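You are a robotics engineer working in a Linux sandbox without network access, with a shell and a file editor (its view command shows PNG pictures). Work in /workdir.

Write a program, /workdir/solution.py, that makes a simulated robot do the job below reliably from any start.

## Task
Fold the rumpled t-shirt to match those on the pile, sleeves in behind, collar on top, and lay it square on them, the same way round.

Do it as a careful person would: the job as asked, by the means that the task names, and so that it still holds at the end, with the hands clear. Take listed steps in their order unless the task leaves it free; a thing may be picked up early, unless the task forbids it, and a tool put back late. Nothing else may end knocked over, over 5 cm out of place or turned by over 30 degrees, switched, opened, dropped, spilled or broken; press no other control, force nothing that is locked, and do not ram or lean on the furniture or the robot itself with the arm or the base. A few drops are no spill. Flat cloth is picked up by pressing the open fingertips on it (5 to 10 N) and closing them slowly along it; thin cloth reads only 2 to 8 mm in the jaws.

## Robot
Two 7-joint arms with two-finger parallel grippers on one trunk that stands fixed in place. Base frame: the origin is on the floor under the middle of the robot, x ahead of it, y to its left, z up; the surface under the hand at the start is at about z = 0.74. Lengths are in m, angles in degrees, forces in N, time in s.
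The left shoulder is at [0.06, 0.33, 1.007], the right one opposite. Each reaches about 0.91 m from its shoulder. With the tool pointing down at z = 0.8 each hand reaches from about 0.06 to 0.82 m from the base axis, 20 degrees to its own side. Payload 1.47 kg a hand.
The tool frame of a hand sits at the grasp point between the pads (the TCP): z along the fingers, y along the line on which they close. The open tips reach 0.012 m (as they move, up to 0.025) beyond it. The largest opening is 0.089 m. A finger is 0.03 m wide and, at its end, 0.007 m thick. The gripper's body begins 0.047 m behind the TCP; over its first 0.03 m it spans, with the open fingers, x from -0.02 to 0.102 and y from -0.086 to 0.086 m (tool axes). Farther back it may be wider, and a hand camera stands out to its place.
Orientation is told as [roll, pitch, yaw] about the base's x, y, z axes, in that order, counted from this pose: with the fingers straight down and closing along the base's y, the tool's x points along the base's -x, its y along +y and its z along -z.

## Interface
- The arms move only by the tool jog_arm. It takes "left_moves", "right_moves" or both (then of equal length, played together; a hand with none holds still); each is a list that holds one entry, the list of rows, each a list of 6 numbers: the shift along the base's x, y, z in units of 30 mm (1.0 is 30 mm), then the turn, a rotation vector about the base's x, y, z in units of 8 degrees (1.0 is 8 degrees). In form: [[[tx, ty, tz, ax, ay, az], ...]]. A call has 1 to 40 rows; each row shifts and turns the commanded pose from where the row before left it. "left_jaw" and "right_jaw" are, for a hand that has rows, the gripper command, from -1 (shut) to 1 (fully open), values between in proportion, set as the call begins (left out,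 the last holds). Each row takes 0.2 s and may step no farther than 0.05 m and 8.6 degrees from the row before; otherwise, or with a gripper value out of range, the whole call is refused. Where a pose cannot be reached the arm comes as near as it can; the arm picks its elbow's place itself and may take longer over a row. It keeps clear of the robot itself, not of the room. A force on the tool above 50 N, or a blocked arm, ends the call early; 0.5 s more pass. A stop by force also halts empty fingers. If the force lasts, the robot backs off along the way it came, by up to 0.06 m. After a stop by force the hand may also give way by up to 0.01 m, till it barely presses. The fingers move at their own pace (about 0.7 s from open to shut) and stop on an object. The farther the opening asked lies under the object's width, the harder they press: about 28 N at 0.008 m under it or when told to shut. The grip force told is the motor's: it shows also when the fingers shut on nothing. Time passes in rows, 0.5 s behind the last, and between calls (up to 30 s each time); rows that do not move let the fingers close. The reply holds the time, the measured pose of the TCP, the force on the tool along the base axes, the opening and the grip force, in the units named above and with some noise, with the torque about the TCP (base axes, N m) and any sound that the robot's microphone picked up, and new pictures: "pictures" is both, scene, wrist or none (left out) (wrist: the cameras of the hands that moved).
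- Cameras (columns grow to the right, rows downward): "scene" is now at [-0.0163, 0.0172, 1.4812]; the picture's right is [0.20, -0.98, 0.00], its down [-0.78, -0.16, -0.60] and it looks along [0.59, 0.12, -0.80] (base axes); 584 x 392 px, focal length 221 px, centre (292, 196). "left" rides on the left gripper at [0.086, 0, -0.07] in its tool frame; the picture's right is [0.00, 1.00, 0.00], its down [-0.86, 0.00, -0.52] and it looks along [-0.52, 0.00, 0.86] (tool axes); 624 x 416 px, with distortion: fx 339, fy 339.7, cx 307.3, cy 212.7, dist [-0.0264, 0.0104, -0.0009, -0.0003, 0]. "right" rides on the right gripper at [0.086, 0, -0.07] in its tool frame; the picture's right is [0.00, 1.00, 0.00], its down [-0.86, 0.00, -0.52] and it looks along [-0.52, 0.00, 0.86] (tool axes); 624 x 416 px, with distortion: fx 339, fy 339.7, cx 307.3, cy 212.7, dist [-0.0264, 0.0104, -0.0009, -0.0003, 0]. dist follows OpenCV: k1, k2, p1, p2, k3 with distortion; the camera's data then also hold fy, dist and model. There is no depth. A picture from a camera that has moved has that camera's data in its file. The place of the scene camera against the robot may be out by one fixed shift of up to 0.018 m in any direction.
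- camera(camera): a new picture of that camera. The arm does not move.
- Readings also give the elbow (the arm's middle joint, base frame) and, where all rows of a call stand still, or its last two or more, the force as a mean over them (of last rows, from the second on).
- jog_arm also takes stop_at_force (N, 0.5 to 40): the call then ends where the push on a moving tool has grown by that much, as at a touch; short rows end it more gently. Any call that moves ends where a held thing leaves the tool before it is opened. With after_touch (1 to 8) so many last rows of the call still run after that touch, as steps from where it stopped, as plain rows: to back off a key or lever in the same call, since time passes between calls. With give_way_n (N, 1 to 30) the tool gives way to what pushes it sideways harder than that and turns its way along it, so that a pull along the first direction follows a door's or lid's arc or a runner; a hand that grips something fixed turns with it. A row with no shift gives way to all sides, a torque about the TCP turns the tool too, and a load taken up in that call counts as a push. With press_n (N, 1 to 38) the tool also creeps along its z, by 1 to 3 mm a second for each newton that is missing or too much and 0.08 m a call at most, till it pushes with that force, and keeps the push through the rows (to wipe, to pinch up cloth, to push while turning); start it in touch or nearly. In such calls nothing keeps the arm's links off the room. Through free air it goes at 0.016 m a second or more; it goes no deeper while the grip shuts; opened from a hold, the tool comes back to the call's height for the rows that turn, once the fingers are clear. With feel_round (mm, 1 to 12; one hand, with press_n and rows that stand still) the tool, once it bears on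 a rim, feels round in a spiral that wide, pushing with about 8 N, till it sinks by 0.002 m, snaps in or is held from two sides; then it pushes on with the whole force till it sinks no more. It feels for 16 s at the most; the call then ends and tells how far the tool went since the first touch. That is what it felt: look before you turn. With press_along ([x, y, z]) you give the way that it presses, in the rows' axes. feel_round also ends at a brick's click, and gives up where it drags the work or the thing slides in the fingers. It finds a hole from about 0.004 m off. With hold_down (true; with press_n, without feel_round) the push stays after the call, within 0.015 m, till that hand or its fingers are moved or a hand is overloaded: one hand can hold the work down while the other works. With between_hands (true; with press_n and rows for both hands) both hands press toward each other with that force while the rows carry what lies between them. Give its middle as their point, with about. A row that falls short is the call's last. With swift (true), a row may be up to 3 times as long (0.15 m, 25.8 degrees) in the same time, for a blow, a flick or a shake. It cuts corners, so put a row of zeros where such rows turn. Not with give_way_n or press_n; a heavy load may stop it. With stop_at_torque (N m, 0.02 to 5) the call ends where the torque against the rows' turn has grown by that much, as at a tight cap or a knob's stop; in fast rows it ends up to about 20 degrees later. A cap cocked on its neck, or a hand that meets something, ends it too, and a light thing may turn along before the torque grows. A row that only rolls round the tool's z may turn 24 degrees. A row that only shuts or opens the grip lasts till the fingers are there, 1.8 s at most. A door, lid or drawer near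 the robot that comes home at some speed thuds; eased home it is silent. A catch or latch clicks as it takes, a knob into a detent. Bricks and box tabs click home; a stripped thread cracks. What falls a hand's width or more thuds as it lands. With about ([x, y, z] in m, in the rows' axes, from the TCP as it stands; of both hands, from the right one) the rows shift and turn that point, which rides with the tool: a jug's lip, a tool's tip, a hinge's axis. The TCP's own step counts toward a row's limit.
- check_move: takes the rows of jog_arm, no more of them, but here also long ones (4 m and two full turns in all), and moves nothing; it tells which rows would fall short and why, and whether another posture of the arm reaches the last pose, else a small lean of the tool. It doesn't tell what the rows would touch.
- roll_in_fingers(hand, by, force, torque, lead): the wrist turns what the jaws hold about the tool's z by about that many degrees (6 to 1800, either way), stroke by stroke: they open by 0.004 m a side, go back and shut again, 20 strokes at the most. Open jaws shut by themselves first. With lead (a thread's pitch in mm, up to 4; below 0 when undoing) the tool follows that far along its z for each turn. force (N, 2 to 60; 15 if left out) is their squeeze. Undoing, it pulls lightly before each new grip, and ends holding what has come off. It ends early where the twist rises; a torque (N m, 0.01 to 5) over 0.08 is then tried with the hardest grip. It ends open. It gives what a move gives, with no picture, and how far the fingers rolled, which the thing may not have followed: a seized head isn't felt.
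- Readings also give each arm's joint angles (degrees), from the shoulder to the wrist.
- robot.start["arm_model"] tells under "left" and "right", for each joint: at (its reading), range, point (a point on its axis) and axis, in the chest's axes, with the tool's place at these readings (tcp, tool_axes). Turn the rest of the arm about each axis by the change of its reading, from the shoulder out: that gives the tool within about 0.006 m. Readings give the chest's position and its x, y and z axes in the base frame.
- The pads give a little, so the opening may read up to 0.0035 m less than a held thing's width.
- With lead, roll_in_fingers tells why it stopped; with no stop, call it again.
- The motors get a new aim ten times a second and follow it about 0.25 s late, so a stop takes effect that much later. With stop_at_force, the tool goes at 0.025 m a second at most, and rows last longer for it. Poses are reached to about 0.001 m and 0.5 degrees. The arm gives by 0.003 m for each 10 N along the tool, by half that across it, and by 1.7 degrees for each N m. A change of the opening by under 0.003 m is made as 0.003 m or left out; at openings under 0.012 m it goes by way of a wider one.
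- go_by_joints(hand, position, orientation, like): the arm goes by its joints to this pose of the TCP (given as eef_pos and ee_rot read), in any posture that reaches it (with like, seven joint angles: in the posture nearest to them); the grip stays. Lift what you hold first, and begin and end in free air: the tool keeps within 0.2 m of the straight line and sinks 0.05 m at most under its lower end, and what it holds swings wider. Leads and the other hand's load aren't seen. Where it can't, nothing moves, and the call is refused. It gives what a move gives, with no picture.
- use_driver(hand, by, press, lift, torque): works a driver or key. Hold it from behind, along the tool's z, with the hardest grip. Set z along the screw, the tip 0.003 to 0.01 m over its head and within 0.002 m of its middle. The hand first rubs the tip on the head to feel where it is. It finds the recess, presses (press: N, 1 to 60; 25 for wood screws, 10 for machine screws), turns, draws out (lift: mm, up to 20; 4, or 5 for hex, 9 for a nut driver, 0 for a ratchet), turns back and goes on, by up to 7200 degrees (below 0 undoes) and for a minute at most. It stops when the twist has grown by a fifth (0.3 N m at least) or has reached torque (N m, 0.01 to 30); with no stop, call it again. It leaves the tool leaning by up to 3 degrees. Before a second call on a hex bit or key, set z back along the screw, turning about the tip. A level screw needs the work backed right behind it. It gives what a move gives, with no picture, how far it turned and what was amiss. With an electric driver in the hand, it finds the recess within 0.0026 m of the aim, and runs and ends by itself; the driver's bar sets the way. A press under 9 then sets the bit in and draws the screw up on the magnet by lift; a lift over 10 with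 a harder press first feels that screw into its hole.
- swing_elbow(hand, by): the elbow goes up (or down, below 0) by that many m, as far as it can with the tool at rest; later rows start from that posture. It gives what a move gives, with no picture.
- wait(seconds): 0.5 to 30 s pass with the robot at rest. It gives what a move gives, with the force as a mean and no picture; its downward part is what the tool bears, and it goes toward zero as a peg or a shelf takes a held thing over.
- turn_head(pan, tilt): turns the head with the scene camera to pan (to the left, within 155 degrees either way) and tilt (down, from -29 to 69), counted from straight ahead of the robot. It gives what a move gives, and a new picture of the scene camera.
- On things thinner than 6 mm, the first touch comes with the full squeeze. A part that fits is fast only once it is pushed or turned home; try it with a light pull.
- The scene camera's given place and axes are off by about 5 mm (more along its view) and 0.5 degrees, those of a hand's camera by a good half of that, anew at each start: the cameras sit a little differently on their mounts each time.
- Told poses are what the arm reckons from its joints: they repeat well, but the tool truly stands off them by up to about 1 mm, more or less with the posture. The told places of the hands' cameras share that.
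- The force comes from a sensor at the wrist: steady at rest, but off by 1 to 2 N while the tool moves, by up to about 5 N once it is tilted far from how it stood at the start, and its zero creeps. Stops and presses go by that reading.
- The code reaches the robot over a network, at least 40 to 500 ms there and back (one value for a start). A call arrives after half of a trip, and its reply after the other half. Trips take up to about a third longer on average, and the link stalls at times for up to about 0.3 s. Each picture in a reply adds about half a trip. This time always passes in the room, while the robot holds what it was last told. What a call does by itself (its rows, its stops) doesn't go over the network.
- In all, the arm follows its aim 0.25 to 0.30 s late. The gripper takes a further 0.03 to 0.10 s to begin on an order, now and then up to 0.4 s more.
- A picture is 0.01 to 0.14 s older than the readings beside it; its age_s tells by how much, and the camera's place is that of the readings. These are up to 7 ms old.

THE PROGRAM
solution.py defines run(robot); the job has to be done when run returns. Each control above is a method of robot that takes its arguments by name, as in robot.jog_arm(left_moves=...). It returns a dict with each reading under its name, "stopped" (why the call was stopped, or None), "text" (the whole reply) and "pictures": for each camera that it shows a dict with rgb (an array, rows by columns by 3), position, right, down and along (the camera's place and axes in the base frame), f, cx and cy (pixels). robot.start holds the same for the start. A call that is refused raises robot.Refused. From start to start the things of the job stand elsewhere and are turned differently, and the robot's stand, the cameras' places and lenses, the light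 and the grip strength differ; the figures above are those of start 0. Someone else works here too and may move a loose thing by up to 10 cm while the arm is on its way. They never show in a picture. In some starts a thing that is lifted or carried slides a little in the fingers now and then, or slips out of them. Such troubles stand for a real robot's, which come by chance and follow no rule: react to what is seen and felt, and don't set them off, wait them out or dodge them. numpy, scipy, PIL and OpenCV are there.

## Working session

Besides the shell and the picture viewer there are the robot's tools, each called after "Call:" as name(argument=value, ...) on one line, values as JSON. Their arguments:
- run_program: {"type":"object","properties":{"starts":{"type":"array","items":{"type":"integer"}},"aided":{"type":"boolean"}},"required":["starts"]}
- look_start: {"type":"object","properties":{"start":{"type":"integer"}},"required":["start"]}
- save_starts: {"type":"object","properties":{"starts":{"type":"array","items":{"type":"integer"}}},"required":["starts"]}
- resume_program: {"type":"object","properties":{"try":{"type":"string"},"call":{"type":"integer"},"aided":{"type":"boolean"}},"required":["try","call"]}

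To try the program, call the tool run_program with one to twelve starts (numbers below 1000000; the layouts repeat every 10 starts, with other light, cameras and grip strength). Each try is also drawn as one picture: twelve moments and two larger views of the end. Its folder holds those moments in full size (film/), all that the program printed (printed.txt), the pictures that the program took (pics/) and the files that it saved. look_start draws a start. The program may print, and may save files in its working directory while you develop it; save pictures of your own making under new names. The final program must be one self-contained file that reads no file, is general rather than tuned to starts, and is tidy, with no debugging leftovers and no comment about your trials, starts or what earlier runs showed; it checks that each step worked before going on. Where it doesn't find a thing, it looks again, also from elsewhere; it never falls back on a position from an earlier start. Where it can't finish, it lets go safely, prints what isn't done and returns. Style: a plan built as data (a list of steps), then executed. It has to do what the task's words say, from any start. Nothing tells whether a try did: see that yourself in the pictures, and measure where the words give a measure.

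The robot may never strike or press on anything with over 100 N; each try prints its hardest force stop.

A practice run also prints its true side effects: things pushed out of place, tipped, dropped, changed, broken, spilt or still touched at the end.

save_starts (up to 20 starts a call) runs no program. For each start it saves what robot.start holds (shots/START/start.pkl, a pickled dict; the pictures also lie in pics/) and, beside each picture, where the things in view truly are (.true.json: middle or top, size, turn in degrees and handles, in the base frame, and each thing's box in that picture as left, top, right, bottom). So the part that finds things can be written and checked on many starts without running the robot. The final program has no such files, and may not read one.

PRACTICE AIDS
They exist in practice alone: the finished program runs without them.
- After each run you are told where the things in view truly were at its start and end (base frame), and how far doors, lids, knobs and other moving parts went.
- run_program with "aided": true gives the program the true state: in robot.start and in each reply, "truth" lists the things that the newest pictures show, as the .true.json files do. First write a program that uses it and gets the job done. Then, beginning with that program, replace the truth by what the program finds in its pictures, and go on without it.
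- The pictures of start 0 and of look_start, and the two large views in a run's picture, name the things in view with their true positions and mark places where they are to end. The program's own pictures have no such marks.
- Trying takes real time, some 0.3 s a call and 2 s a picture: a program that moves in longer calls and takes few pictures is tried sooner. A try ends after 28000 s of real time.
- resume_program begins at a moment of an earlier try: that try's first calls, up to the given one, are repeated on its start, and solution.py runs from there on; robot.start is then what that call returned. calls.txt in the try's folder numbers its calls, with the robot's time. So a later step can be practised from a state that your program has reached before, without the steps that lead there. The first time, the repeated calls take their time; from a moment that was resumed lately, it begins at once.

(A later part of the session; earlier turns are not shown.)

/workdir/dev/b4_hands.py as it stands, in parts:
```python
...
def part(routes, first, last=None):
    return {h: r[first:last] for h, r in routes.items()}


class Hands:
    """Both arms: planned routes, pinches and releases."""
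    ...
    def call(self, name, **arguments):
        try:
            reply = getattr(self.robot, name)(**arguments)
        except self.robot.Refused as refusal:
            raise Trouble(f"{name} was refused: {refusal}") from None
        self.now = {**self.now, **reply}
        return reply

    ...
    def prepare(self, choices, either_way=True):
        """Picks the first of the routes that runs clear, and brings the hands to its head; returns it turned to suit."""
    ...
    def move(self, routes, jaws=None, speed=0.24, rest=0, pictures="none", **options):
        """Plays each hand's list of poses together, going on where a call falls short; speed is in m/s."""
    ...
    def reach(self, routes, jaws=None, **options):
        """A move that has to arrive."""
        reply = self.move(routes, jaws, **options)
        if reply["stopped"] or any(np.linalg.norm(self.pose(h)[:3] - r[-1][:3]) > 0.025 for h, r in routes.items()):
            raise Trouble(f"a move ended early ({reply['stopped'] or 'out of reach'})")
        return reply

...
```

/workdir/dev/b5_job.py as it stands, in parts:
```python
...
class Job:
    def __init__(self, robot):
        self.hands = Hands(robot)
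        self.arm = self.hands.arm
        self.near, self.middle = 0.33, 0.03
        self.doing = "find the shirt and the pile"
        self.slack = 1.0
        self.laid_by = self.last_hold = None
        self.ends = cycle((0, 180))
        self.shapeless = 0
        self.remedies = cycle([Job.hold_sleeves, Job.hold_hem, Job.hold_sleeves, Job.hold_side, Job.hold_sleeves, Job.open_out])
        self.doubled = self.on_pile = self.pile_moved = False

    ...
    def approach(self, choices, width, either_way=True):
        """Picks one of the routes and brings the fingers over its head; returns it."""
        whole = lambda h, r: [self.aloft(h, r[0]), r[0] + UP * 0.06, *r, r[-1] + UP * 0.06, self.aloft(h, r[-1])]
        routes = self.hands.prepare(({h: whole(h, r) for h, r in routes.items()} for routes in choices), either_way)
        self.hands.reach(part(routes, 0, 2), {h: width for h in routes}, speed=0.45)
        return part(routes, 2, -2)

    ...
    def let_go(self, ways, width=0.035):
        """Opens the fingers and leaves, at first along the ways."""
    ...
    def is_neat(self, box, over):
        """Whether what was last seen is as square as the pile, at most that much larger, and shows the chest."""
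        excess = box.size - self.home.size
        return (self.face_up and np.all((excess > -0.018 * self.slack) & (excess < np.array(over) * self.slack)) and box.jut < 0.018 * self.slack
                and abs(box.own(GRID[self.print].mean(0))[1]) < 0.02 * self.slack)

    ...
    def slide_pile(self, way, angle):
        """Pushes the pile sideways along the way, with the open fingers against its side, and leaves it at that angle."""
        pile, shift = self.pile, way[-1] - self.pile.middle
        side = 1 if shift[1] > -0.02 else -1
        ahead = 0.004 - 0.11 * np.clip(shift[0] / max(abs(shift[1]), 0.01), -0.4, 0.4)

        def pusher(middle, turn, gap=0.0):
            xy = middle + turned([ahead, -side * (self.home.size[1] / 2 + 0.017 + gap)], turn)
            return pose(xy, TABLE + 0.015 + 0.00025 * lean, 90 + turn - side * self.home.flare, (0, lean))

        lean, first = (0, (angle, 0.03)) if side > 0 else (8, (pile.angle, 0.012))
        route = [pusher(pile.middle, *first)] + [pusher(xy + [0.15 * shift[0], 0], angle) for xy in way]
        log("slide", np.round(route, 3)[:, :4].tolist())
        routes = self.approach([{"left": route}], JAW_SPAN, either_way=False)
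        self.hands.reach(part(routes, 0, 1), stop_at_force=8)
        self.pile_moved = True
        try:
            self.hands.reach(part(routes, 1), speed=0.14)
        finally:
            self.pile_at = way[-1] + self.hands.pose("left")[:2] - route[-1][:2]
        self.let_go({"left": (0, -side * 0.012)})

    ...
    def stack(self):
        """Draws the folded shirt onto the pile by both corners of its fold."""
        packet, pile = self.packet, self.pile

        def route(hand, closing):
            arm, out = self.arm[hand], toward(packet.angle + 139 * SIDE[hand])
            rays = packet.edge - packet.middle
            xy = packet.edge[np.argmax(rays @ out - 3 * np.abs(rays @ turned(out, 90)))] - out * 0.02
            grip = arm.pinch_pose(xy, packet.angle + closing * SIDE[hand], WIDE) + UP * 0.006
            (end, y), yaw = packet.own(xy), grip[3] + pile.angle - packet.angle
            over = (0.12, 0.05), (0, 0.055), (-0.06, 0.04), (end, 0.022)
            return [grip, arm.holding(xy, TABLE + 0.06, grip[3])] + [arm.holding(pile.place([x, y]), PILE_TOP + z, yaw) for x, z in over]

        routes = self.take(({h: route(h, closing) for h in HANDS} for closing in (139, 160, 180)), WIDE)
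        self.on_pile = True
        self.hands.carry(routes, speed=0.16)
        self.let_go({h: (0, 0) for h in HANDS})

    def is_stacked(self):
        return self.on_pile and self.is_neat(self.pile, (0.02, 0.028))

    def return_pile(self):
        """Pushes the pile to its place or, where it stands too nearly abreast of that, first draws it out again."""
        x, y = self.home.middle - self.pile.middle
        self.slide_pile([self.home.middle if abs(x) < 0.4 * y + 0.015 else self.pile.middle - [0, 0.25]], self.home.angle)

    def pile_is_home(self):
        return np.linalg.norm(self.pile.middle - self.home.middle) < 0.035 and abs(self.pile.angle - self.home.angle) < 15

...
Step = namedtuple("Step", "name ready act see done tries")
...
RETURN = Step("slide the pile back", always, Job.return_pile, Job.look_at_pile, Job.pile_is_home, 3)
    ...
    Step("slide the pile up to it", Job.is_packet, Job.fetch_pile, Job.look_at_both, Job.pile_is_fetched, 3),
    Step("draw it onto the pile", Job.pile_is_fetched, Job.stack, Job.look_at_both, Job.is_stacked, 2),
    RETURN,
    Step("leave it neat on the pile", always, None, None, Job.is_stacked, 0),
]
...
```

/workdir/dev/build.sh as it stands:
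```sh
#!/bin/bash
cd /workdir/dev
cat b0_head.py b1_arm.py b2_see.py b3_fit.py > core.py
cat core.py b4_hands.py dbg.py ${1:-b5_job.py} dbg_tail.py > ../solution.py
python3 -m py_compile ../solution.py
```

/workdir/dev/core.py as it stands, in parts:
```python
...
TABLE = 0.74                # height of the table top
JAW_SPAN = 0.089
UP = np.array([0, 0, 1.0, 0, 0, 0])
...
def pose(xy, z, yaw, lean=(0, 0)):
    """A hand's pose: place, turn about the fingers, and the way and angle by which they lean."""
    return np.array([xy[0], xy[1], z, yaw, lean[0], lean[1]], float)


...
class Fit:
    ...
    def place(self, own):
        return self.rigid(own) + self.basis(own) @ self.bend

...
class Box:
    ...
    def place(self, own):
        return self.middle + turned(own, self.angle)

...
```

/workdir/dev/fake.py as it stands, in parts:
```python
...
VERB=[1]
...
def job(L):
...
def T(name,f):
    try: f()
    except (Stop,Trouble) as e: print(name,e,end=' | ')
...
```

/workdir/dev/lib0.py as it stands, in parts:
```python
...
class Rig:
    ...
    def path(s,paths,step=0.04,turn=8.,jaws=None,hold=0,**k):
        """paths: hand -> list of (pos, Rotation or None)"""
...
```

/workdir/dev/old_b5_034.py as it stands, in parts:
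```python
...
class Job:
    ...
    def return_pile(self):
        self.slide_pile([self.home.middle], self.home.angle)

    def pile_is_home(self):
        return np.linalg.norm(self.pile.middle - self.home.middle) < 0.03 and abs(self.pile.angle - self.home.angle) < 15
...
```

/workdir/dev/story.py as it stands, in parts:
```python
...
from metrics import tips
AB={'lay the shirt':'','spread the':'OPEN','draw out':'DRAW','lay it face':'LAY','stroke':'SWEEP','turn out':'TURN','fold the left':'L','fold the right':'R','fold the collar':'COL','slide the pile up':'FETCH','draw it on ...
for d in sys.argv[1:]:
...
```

```bash
cd /workdir/dev && python3 - <<'E'
s=open('b5_job.py').read()
s=s.replace("def pusher(middle, turn, gap=0.0):","def pusher(middle, turn, gap=0.0, lean=0):")
s=s.replace("""        lean, first = (0, (angle, 0.03)) if side > 0 else (8, (pile.angle, 0.012))
        route = [pusher(pile.middle, *first)] + [pusher(xy + [0.15 * shift[0], 0], angle) for xy in way]
""","""        first = pusher(pile.middle, angle, 0.03) if side > 0 else pusher(pile.middle, pile.angle, 0.012, lean=8)
        route = [first] + [pusher(xy + [0.15 * shift[0], 0], angle) for xy in way]
""")
a=s.index('        """Pushes the pile to its place or'); b=s.index("    def pile_is_home")
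s=s[:a]+"        self.slide_pile([self.home.middle], self.home.angle)\n\n"+s[b:]
open('b5_job.py','w').write(s)
E
./build.sh && python3 fake.py | sed -E 's/(left|right) [^|]*\| //g' | cut -c1-200
```

```text
L 1
hem 0.0 | rehem 0.0 | up 0.0 | unfold 29.8/90.6 | fetch 0.8 | stack 0.0 | back 0.0 | 
up 0.0 | unfold 31.4/64.0 | fetch 0.8 | stack 0.0 | back 0.0 | 
up 0.0 | unfold 30.1/129.0 | fetch 0.8 | stack 0.0 | back 0.0 | 
8
L 0
hem 0.0 | rehem 0.0 | up 0.0 | unfold 3.4/2.6 | fetch 0.8 | stack 0.0 | back 0.0 | 
up 0.0 | unfold 2.9/2.7 | fetch 0.8 | stack 0.0 | back 0.0 | 
up 0.0 | unfold 2.9/2.7 | fetch 0.8 | stack 0.0 | back 0.0 | 
6
L 6
hem 0.0 | rehem 0.0 | up 0.0 | unfold 0.9 | fetch 0.8 | stack 0.0 | back 0.0 | 
up 0.0 | unfold 2.4/2.7 | fetch 0.8 | stack 0.0 | back 0.0 | 
up 0.0 | unfold 3.0/95.5 | fetch 0.8 | stack 0.0 | back 0.0 | 
6
L 7
hem 0.0 | rehem 0.0 | up 0.0 | unfold 0.0 | fetch 0.8 | stack 0.0 | back 0.0 | 
up 0.0 | unfold 5.6/2.7 | fetch 0.8 | stack 0.0 | back 0.0 | 
up 0.0 | unfold 0.0 | fetch 0.8 | stack 0.0 | back 0.0 | 
4
L 2
hem 0.0 | rehem 0.0 | up 0.0 | unfold 0.8 | fetch 0.8 | stack 0.0 | back 0.0 | 
up 0.0 | unfold 0.8 | fetch 0.8 | stack 0.0 | back 0.0 | 
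up 0.0 | unfold 0.8 | fetch 0.8 | stack 0.0 | back 0.0 | 
4
L 3
hem 0.0 | rehem 0.0 | up 0.0 | unfold 0.8 | fetch 0.8 | stack 0.0 | back 0.0 | 
up 0.0 | unfold 0.8 | fetch 0.8 | stack 0.0 | back 0.0 | 
up 0.0 | unfold 0.8 | fetch 0.8 | stack 0.0 | back 0.0 | 
4
L 5
hem 0.0 | rehem 0.0 | up 0.0 | unfold 5.5/2.6 | fetch 0.8 | stack 0.0 | back 0.0 | 
up 0.0 | unfold 0.0 | fetch 0.8 | stack 0.0 | back 0.0 | 
up 0.0 | unfold 0.8 | fetch 0.8 | stack 0.0 | back 0.0 | 
4
L 9
hem 0.0 | rehem 0.0 | up 0.0 | unfold 5.5/2.6 | fetch 0.8 | stack 0.0 | back 0.0 | 
up 0.0 | unfold 0.0 | fetch 0.8 | stack 0.0 | back 0.0 | 
up 0.0 | unfold 0.8 | fetch 0.8 | stack 0.0 | back 0.0 | 
4
```

```bash
cd /workdir/runs && for r in 039_start*; do echo -n "$r "; grep "^   truth" $r/log.txt | tail -1 | cut -c10-520; done
```

```text
039_start60 {'centre': [0.551, 0.507, 0.793], 'corners': [[0.445, 0.596, 0.793], [0.448, 0.405, 0.788], [0.665, 0.401, 0.79], [0.647, 0.622, 0.799]], 'top_z': 0.818, 'own_corners': [[0.648, 0.555, 0.79], [0.649, 0.462, 0.792], [0.592, 0.543, 0.788], [0.59, 0.497, 0.791]], 'lies_open': 0.28, 'neck': [0.675, 0.502, 0.784]}
039_start61 {'centre': [0.59, 0.606, 0.792], 'corners': [[0.481, 0.696, 0.799], [0.501, 0.503, 0.796], [0.723, 0.506, 0.775], [0.71, 0.714, 0.783]], 'top_z': 0.815, 'own_corners': [[0.71, 0.648, 0.798], [0.72, 0.563, 0.793], [0.603, 0.651, 0.791], [0.63, 0.61, 0.797]], 'lies_open': 0.28, 'neck': [0.693, 0.618, 0.787]}
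039_start62 {'centre': [0.445, 0.504, 0.793], 'corners': [[0.342, 0.594, 0.794], [0.354, 0.394, 0.787], [0.586, 0.406, 0.777], [0.57, 0.617, 0.787]], 'top_z': 0.816, 'own_corners': [[0.564, 0.558, 0.791], [0.569, 0.451, 0.794], [0.463, 0.539, 0.79], [0.443, 0.53, 0.796]], 'lies_open': 0.29, 'neck': [0.554, 0.512, 0.787]}
039_start63 {'centre': [0.442, 0.409, 0.793], 'corners': [[0.336, 0.495, 0.798], [0.348, 0.317, 0.785], [0.557, 0.301, 0.774], [0.56, 0.503, 0.785]], 'top_z': 0.816, 'own_corners': [[0.556, 0.442, 0.791], [0.556, 0.368, 0.791], [0.481, 0.389, 0.788], [0.488, 0.437, 0.79]], 'lies_open': 0.26, 'neck': [0.545, 0.408, 0.787]}
039_start64 {'centre': [0.544, 0.51, 0.793], 'corners': [[0.447, 0.618, 0.795], [0.446, 0.408, 0.798], [0.677, 0.417, 0.781], [0.676, 0.594, 0.786]], 'top_z': 0.815, 'own_corners': [[0.655, 0.526, 0.791], [0.634, 0.469, 0.795], [0.55, 0.535, 0.786], [0.569, 0.491, 0.795]], 'lies_open': 0.29, 'neck': [0.648, 0.495, 0.791]}
039_start65 {'centre': [0.495, 0.36, 0.791], 'corners': [[0.394, 0.456, 0.794], [0.397, 0.252, 0.787], [0.626, 0.255, 0.776], [0.627, 0.463, 0.793]], 'top_z': 0.815, 'own_corners': [[0.615, 0.398, 0.791], [0.612, 0.297, 0.793], [0.516, 0.382, 0.789], [0.527, 0.339, 0.791]], 'lies_open': 0.3, 'neck': [0.599, 0.361, 0.787]}
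039_start66 {'centre': [0.544, 0.605, 0.793], 'corners': [[0.445, 0.692, 0.786], [0.453, 0.501, 0.803], [0.683, 0.51, 0.77], [0.672, 0.719, 0.778]], 'top_z': 0.818, 'own_corners': [[0.668, 0.658, 0.793], [0.667, 0.558, 0.793], [0.514, 0.603, 0.787], [0.52, 0.631, 0.791]], 'lies_open': 0.28, 'neck': [0.646, 0.617, 0.787]}
039_start67 {'centre': [0.486, 0.603, 0.791], 'corners': [[0.379, 0.701, 0.796], [0.393, 0.486, 0.799], [0.62, 0.506, 0.781], [0.611, 0.717, 0.794]], 'top_z': 0.814, 'own_corners': [[0.607, 0.666, 0.794], [0.614, 0.565, 0.789], [0.498, 0.603, 0.787], [0.511, 0.579, 0.798]], 'lies_open': 0.3, 'neck': [0.589, 0.609, 0.787]}
039_start68 {'centre': [0.501, 0.606, 0.794], 'corners': [[0.406, 0.702, 0.798], [0.404, 0.506, 0.793], [0.627, 0.501, 0.781], [0.633, 0.703, 0.787]], 'top_z': 0.819, 'own_corners': [[0.626, 0.647, 0.794], [0.626, 0.563, 0.793], [0.492, 0.617, 0.786], [0.486, 0.641, 0.793]], 'lies_open': 0.27, 'neck': [0.605, 0.599, 0.787]}
039_start69 {'centre': [0.39, 0.365, 0.792], 'corners': [[0.284, 0.456, 0.798], [0.301, 0.263, 0.791], [0.532, 0.272, 0.777], [0.514, 0.474, 0.784]], 'top_z': 0.816, 'own_corners': [[0.504, 0.418, 0.791], [0.522, 0.347, 0.796], [0.394, 0.416, 0.786], [0.418, 0.333, 0.796]], 'lies_open': 0.29, 'neck': [0.493, 0.356, 0.788]}
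```

View /workdir/runs/039_start66/film.png

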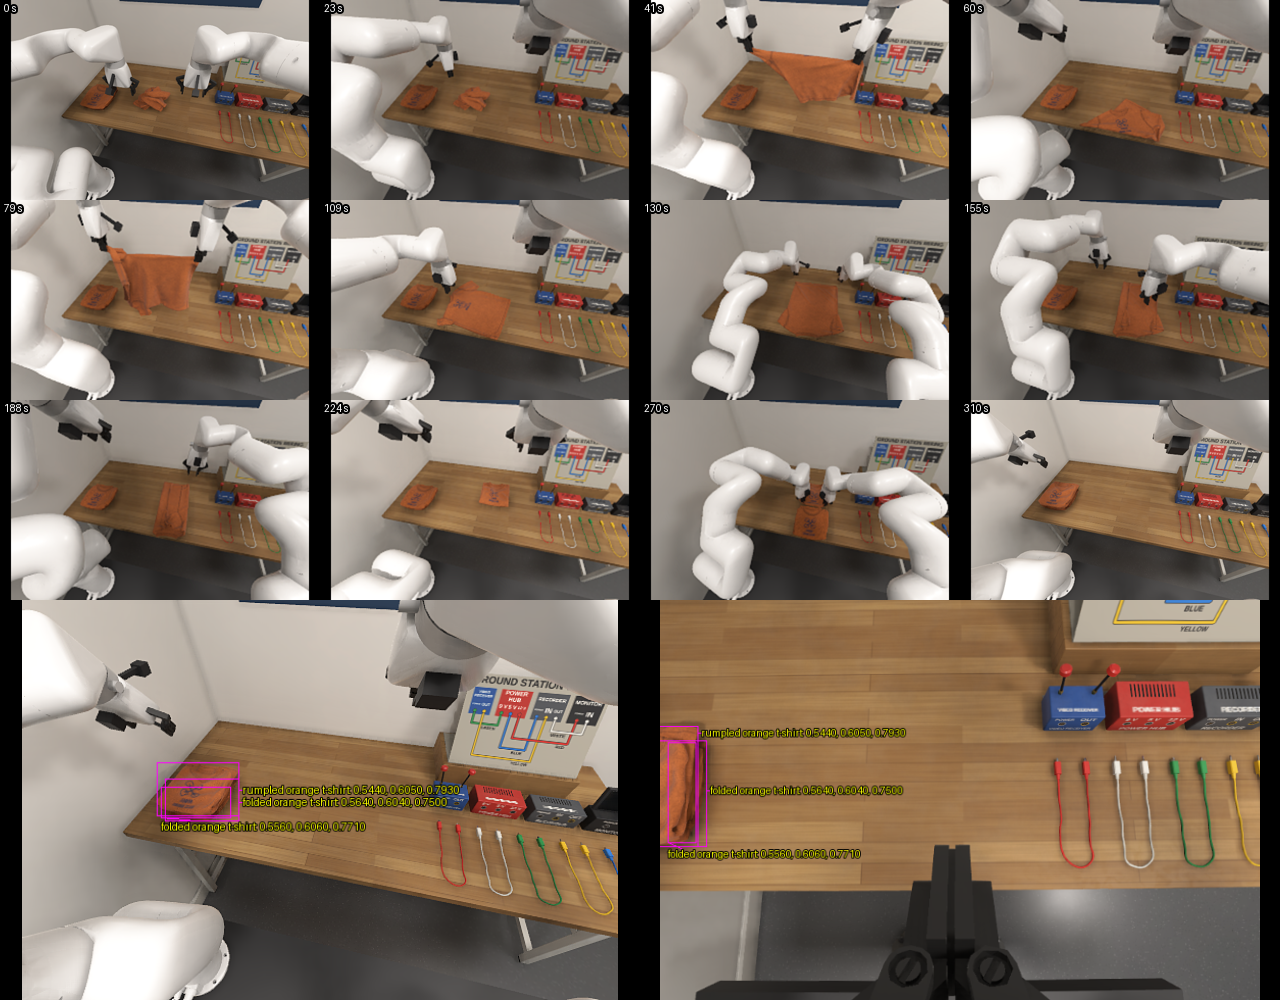

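```bash
cd /workdir/dev && cat > x_pat.py <<'E'

def tz(H,tag):
    r=H.call('camera',camera='scene')
    t=[t for t in r['truth'] if 'own_corners' in t][0]; print(tag,t['top_z'],t['centre'],t['corners'],t['lies_open'])
def run(robot):
    H=Hands(robot); H.wall=0.79; A=H.arm['left']
    tz(H,'before')
    c=np.array([0.555,0.607])
    top=pose(c+[0,-0.02],0.9,90)
    R=H.prepare([{'left':[top,top-UP*0.1]}]); yaw=R['left'][0][3]
    H.reach({'left':[pose(c,0.87,yaw)]},{'left':0.06})
    for dx in (-0.08,0.0):
        for dy in (0.07,0.035,0,-0.035,-0.07):
            xy=c+[dx,dy]
            H.move({'left':[pose(xy,0.85,yaw)]})
            H.move({'left':[pose(xy,0.835,yaw),pose(xy,0.79,yaw)]},stop_at_force=5)
            print(dx,dy,H.now['left_eef_pos'],H.now['left_wrist_force'])
            H.move({'left':[pose(xy,0.85,yaw)]})
        H.move({'left':[pose(c+[0,-0.1],1.0,yaw)]})
        tz(H,'after %s'%dx)
    p = pose((0.455, 0.547), 1.12, 180, (30, 6))
    route = H.prepare([{"left": [p, p + UP * 0.01]}])
    H.reach(part(route, 0, 1), {"left": JAW_SPAN}, rest=2, pictures="wrist")
E
./build.sh x_pat.py; tail -3 ../runs/039_start66/calls.txt
```

```text
122 306.9 s jog_arm
123 309.2 s go_by_joints
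124 310.4 s jog_arm
```

Call:
resume_program(try="039_start66", call=124, aided=true)

```text
start 66: the program ran to its end; ended at 375 s after 39 calls; force stops 0; side effects: none; picture: runs/040_start66/film.png
truly, at the start (base frame, m): rumpled orange t-shirt middle [0.624, 0.22, 0.766], its own corners (two of the hem, then the upper outer ends) [[0.583, 0.176, 0.746], [0.588, 0.23, 0.742], [0.646, 0.193, 0.741], [0.563, 0.353, 0.747]], the middle of its top edge [0.645, 0.271, 0.742], 20% lying open; red plug middle [0.598, -0.25, 0.746], turned -90.0 degrees; folded orange t-shirt middle [0.555, 0.607, 0.771], turned -89.0 degrees
truly, at the end (base frame, m): rumpled orange t-shirt middle [0.543, 0.604, 0.792], its own corners (two of the hem, then the upper outer ends) [[0.668, 0.657, 0.793], [0.666, 0.557, 0.793], [0.513, 0.602, 0.786], [0.519, 0.632, 0.787]], the middle of its top edge [0.646, 0.616, 0.787], 29% lying open; folded orange t-shirt middle [0.556, 0.606, 0.771], turned -87.0 degrees; folded orange t-shirt middle [0.564, 0.604, 0.75], turned -89.0 degrees
before 0.818 [0.544, 0.605, 0.793] [[0.445, 0.692, 0.786], [0.453, 0.501, 0.803], [0.683, 0.51, 0.77], [0.672, 0.719, 0.778]] 0.28
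-0.08 0.07 [0.4761, 0.6776, 0.8137] [-0.5, -0.2, 3.2]
-0.08 0.035 [0.4752, 0.6426, 0.8135] [-0.5, -0.5, 3.1]
-0.08 0 [0.4754, 0.6069, 0.8106] [-0.6, -0.1, 2.6]
-0.08 -0.035 [0.475, 0.5729, 0.8099] [-0.7, -0.4, 2.9]
-0.08 -0.07 [0.4764, 0.5373, 0.8118] [-0.4, -0.1, 3.0]
after -0.08 0.815 [0.543, 0.605, 0.792] [[0.443, 0.693, 0.783], [0.446, 0.5, 0.799], [0.683, 0.51, 0.77], [0.671, 0.719, 0.779]] 0.29
0.0 0.07 [0.5559, 0.6779, 0.8152] [0.1, -0.7, 3.5]
0.0 0.035 [0.5559, 0.6426, 0.8155] [0.1, -0.5, 2.9]
0.0 0 [0.5562, 0.6064, 0.8115] [0.1, -0.3, 2.7]
0.0 -0.035 [0.5555, 0.5717, 0.8111] [0.0, -0.6, 2.9]
0.0 -0.07 [0.5559, 0.5368, 0.8133] [-0.8, -0.6, 3.1]
after 0.0 0.813 [0.543, 0.604, 0.792] [[0.443, 0.692, 0.783], [0.445, 0.499, 0.799], [0.683, 0.509, 0.77], [0.671, 0.719, 0.779]] 0.29
```

```bash
cd /workdir/dev && ls ../runs/040_start66/*.png && python3 - <<'E'
import cv2,glob
a=cv2.imread('/workdir/runs/039_start66/c124_left.png'); b=cv2.imread(sorted(glob.glob('/workdir/runs/040_start66/c*_left.png'))[-1])
import numpy as np
cv2.imwrite('/tmp/m.png',np.hstack([cv2.resize(x[40:300,160:460],None,fx=2.5,fy=2.5,interpolation=cv2.INTER_CUBIC) for x in (a,b)]))
E
```

```text
../runs/040_start66/c001_scene.png
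../runs/040_start66/c020_scene.png
../runs/040_start66/c037_scene.png
../runs/040_start66/c039_left.png
../runs/040_start66/film.png
```

View /tmp/m.png

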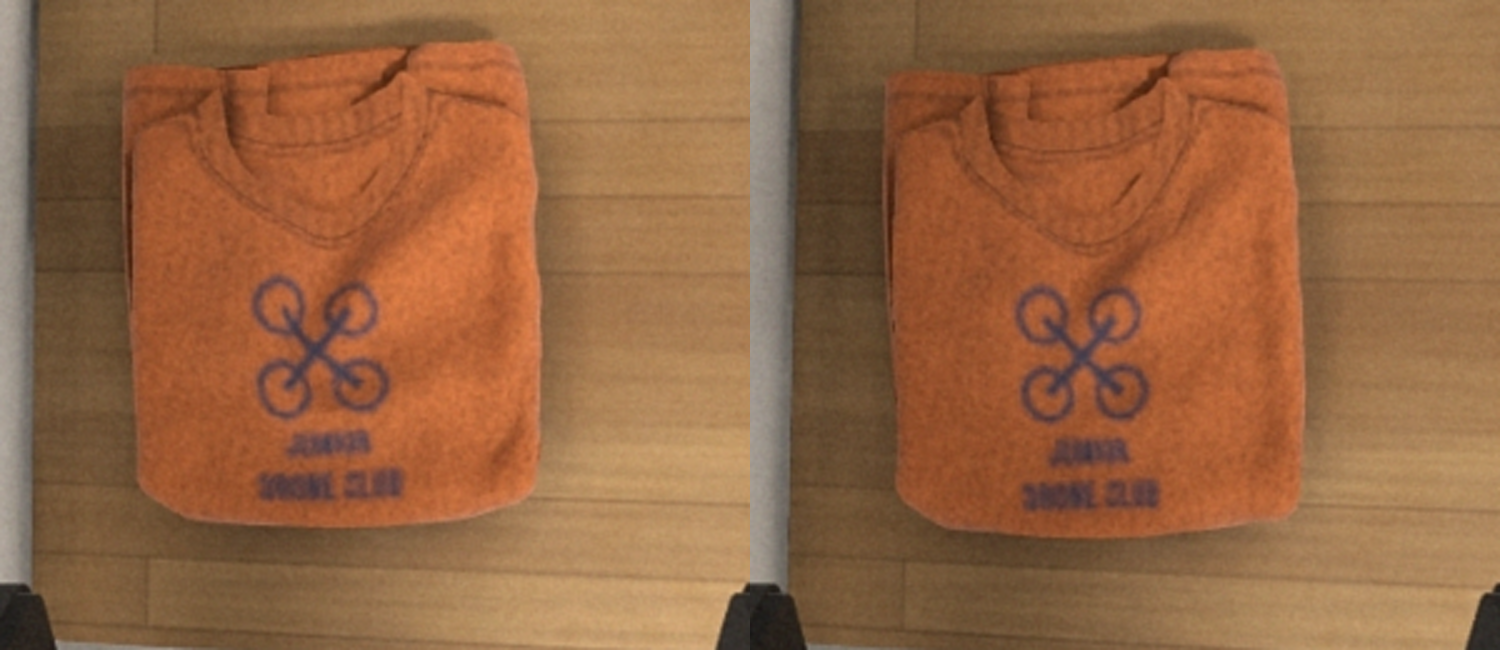

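```bash
cd /workdir/dev && cat > x_pat.py <<'E'

def tz(H,tag):
    r=H.call('camera',camera='scene')
    t=[t for t in r['truth'] if 'own_corners' in t][0]; print(tag,t['top_z'],t['centre'],t['corners'],t['lies_open'])
    return [np.array(t['middle'][:2] if 'middle' in t else t['centre'][:2]) for t in r['truth'] if 'folded' in t['name']][0]
PILE_TOP=TABLE+0.041
def run(robot):
    H=Hands(robot); A=H.arm['left']
    c=tz(H,'before'); H.wall=c[1]+0.19
    p = pose((max(c[0]-0.1,0.36), c[1]-0.06), 1.12, 180, (30, 6))
    def shot():
        route = H.prepare([{"left": [p, p + UP * 0.01]}])
        H.reach(part(route, 0, 1), {"left": JAW_SPAN}, rest=2, pictures="wrist")
    top=pose(c+[0,-0.02],0.9,90)
    for rows,z in ((((-0.07,1),(0.025,-1)),0.034),(((-0.05,1),(0.05,-1)),0.031)):
        R=H.prepare([{'left':[top,top-UP*0.1]}]); yaw=R['left'][0][3]
        H.reach({'left':[pose(c,0.87,yaw)]},{'left':0.05})
        route=[pose(c+[x,y*way],PILE_TOP+h,yaw) for x,way in rows for y in np.linspace(-0.08,0.08,5) for h in (0.07,z,z,0.07,0.07)]
        r=H.move({'left':route}); print(r['stopped'])
        H.move({'left':[pose(c+[0,-0.1],1.0,yaw)]})
        tz(H,'after'); shot()
E
./build.sh x_pat.py; grep -m1 piletruth ../runs/039_start66/log.txt | cut -c1-200
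```

```text
   piletruth {'centre': [0.555, 0.607, 0.771], 'size': [0.215, 0.244, 0.021], 'yaw': -89.0, 'tilt': 0, 'foot_top_z': [0.761, 0.781]}
```

Call:
resume_program(try="039_start66", call=124, aided=true)

```text
start 66: the program ran to its end; ended at 355 s after 17 calls; force stops 0; side effects: none; picture: runs/041_start66/film.png
truly, at the start (base frame, m): rumpled orange t-shirt middle [0.624, 0.22, 0.766], its own corners (two of the hem, then the upper outer ends) [[0.583, 0.176, 0.746], [0.588, 0.23, 0.742], [0.646, 0.193, 0.741], [0.563, 0.353, 0.747]], the middle of its top edge [0.645, 0.271, 0.742], 20% lying open; red plug middle [0.598, -0.25, 0.746], turned -90.0 degrees; folded orange t-shirt middle [0.555, 0.607, 0.771], turned -89.0 degrees
truly, at the end (base frame, m): rumpled orange t-shirt middle [0.544, 0.605, 0.791], its own corners (two of the hem, then the upper outer ends) [[0.669, 0.658, 0.793], [0.668, 0.559, 0.793], [0.515, 0.601, 0.787], [0.52, 0.632, 0.788]], the middle of its top edge [0.647, 0.616, 0.787], 29% lying open; folded orange t-shirt middle [0.556, 0.606, 0.771], turned -87.0 degrees; folded orange t-shirt middle [0.564, 0.604, 0.75], turned -89.0 degrees
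before 0.818 [0.544, 0.605, 0.793] [[0.445, 0.692, 0.786], [0.453, 0.501, 0.803], [0.683, 0.51, 0.77], [0.672, 0.719, 0.778]] 0.28
None
after 0.813 [0.544, 0.605, 0.792] [[0.44, 0.692, 0.794], [0.445, 0.5, 0.797], [0.684, 0.51, 0.77], [0.672, 0.72, 0.778]] 0.29
None
after 0.812 [0.544, 0.605, 0.791] [[0.441, 0.692, 0.795], [0.444, 0.499, 0.795], [0.684, 0.51, 0.77], [0.673, 0.72, 0.778]] 0.29
```

Call:
resume_program(try="039_start68", call=127, aided=true)

```text
start 68: the program ran to its end; ended at 361 s after 17 calls; force stops 0; side effects: none; picture: runs/042_start68/film.png
truly, at the start (base frame, m): rumpled orange t-shirt middle [0.574, 0.21, 0.766], its own corners (two of the hem, then the upper outer ends) [[0.532, 0.168, 0.746], [0.539, 0.222, 0.742], [0.596, 0.183, 0.741], [0.519, 0.345, 0.747]], the middle of its top edge [0.597, 0.26, 0.742], 21% lying open; folded orange t-shirt middle [0.505, 0.607, 0.771], turned -89.0 degrees; folded orange t-shirt middle [0.513, 0.612, 0.75], turned -91.0 degrees; red plug middle [0.548, -0.25, 0.746], turned -90.0 degrees
truly, at the end (base frame, m): rumpled orange t-shirt middle [0.501, 0.607, 0.792], its own corners (two of the hem, then the upper outer ends) [[0.628, 0.651, 0.793], [0.627, 0.563, 0.793], [0.493, 0.618, 0.787], [0.486, 0.642, 0.79]], the middle of its top edge [0.605, 0.6, 0.788], 28% lying open; folded orange t-shirt middle [0.504, 0.61, 0.771], turned -89.0 degrees; folded orange t-shirt middle [0.514, 0.607, 0.75], turned -90.0 degrees
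before 0.819 [0.501, 0.606, 0.794] [[0.406, 0.702, 0.798], [0.404, 0.506, 0.793], [0.627, 0.501, 0.781], [0.633, 0.703, 0.787]] 0.27
None
after 0.816 [0.5, 0.606, 0.792] [[0.403, 0.703, 0.792], [0.399, 0.506, 0.787], [0.628, 0.5, 0.781], [0.634, 0.703, 0.786]] 0.28
None
after 0.815 [0.501, 0.607, 0.792] [[0.404, 0.704, 0.792], [0.398, 0.507, 0.786], [0.628, 0.5, 0.782], [0.634, 0.704, 0.783]] 0.28
```

Call:
resume_program(try="039_start62", call=124, aided=true)

```text
start 62: the program ran to its end; ended at 398 s after 17 calls; force stops 0; side effects: none; picture: runs/043_start62/film.png
truly, at the start (base frame, m): rumpled orange t-shirt middle [0.518, 0.03, 0.766], its own corners (two of the hem, then the upper outer ends) [[0.46, 0.018, 0.746], [0.494, 0.059, 0.742], [0.521, -0.004, 0.741], [0.545, 0.174, 0.747]], the middle of its top edge [0.565, 0.06, 0.742], 20% lying open; folded orange t-shirt middle [0.455, 0.507, 0.771], turned -89.0 degrees; folded orange t-shirt middle [0.463, 0.512, 0.75], turned -91.0 degrees
truly, at the end (base frame, m): rumpled orange t-shirt middle [0.445, 0.504, 0.791], its own corners (two of the hem, then the upper outer ends) [[0.564, 0.559, 0.791], [0.569, 0.45, 0.794], [0.465, 0.542, 0.787], [0.444, 0.532, 0.792]], the middle of its top edge [0.555, 0.511, 0.787], 30% lying open; folded orange t-shirt middle [0.459, 0.508, 0.771], turned -88.0 degrees; folded orange t-shirt middle [0.467, 0.505, 0.75], turned -88.0 degrees
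before 0.816 [0.445, 0.504, 0.793] [[0.342, 0.594, 0.794], [0.354, 0.394, 0.787], [0.586, 0.406, 0.777], [0.57, 0.617, 0.787]] 0.29
None
after 0.814 [0.445, 0.504, 0.792] [[0.336, 0.595, 0.791], [0.345, 0.399, 0.793], [0.586, 0.407, 0.777], [0.57, 0.617, 0.788]] 0.3
None
after 0.812 [0.445, 0.504, 0.791] [[0.337, 0.596, 0.79], [0.345, 0.399, 0.792], [0.587, 0.406, 0.778], [0.57, 0.617, 0.787]] 0.3
```

```bash
cd /workdir/dev && python3 - <<'E'
import cv2,glob,numpy as np
rows=[]
for a,b in (('039_start66','041_start66'),('039_start68','042_start68'),('039_start62','043_start62')):
    fs=[sorted(glob.glob('/workdir/runs/%s/c*_left.png'%a))[-1]]+sorted(glob.glob('/workdir/runs/%s/c*_left.png'%b))
    rows.append(np.hstack([cv2.resize(cv2.imread(f)[40:290,170:450],None,fx=1.7,fy=1.7,interpolation=cv2.INTER_CUBIC) for f in fs]))
cv2.imwrite('/tmp/m.png',np.vstack(rows))
E
```

```text
(no output)
```

View /tmp/m.png

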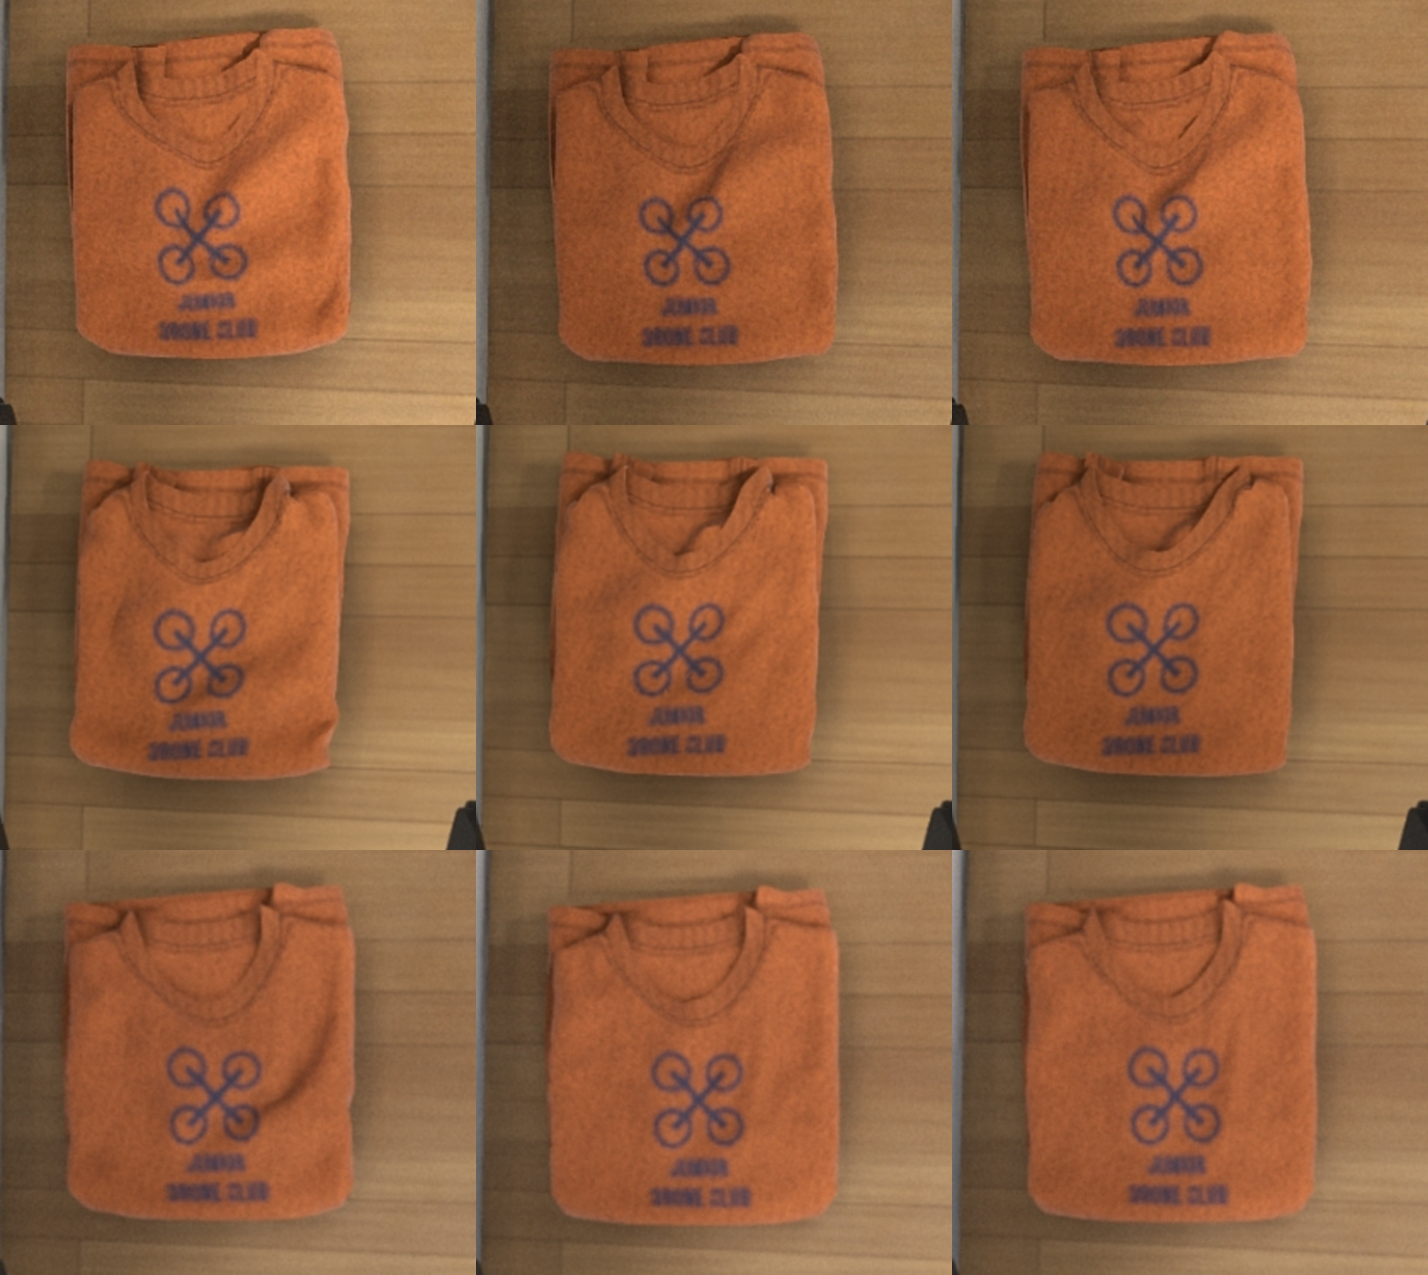

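```bash
cd /workdir/dev && python3 - <<'E'
s=open('b5_job.py').read()
s=s.replace("self.doubled = self.on_pile = self.pile_moved = False","self.doubled = self.on_pile = self.patted = self.pile_moved = False")
s=s.replace("""        self.on_pile = True
        self.hands.carry""","""        self.on_pile, self.patted = True, False
        self.hands.carry""")
s=s.replace("""        return self.on_pile and self.is_neat(self.pile, (0.02, 0.028))
""","""        return self.on_pile and self.is_neat(self.pile, (0.028, 0.028))

    def pat(self):
        \"\"\"Pats the shirt all over with the open fingertips, so that it settles on the pile.\"\"\"
        self.patted = True
        spots = [self.pile.place([x, y * way]) for x, way in zip((-0.07, 0.025, -0.05, 0.045), cycle((1, -1))) for y in np.linspace(-0.08, 0.08, 5)]
        route = [pose(xy, PILE_TOP + z, self.pile.angle + 90) for xy in spots for z in (0.07, 0.033, 0.033, 0.07, 0.07)]
        self.hands.reach(self.approach([{"left": route}], 0.05))
        self.let_go({"left": (0, 0)})

    def is_settled(self):
        return self.patted and self.is_stacked()
""")
s=s.replace("""Job.is_stacked, 2),
    RETURN,""","""Job.is_stacked, 2),
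    Step("pat it smooth", Job.is_stacked, Job.pat, Job.look_at_pile, Job.is_settled, 1),
    RETURN,""")
open('b5_job.py','w').write(s)
E
sed -i "s/'take the shirt':'OFF'/'take the shirt':'OFF','pat it':'PAT'/" story.py
./build.sh && python3 - <<'E'
import sys; sys.path.insert(0,'/workdir/dev')
from fake import *
VERB[0]=0
for L in (1,0,6,7,2,3,5,9):
    J=job(L); J.pile=bx([J.pile.middle[0],J.centre]); T('pat',J.pat)
E
```

```text
pat 0.0 | pat 0.0 | pat 0.0 | pat 0.0 | pat 0.0 | pat 0.0 | pat 0.0 | pat 0.0 | 
```

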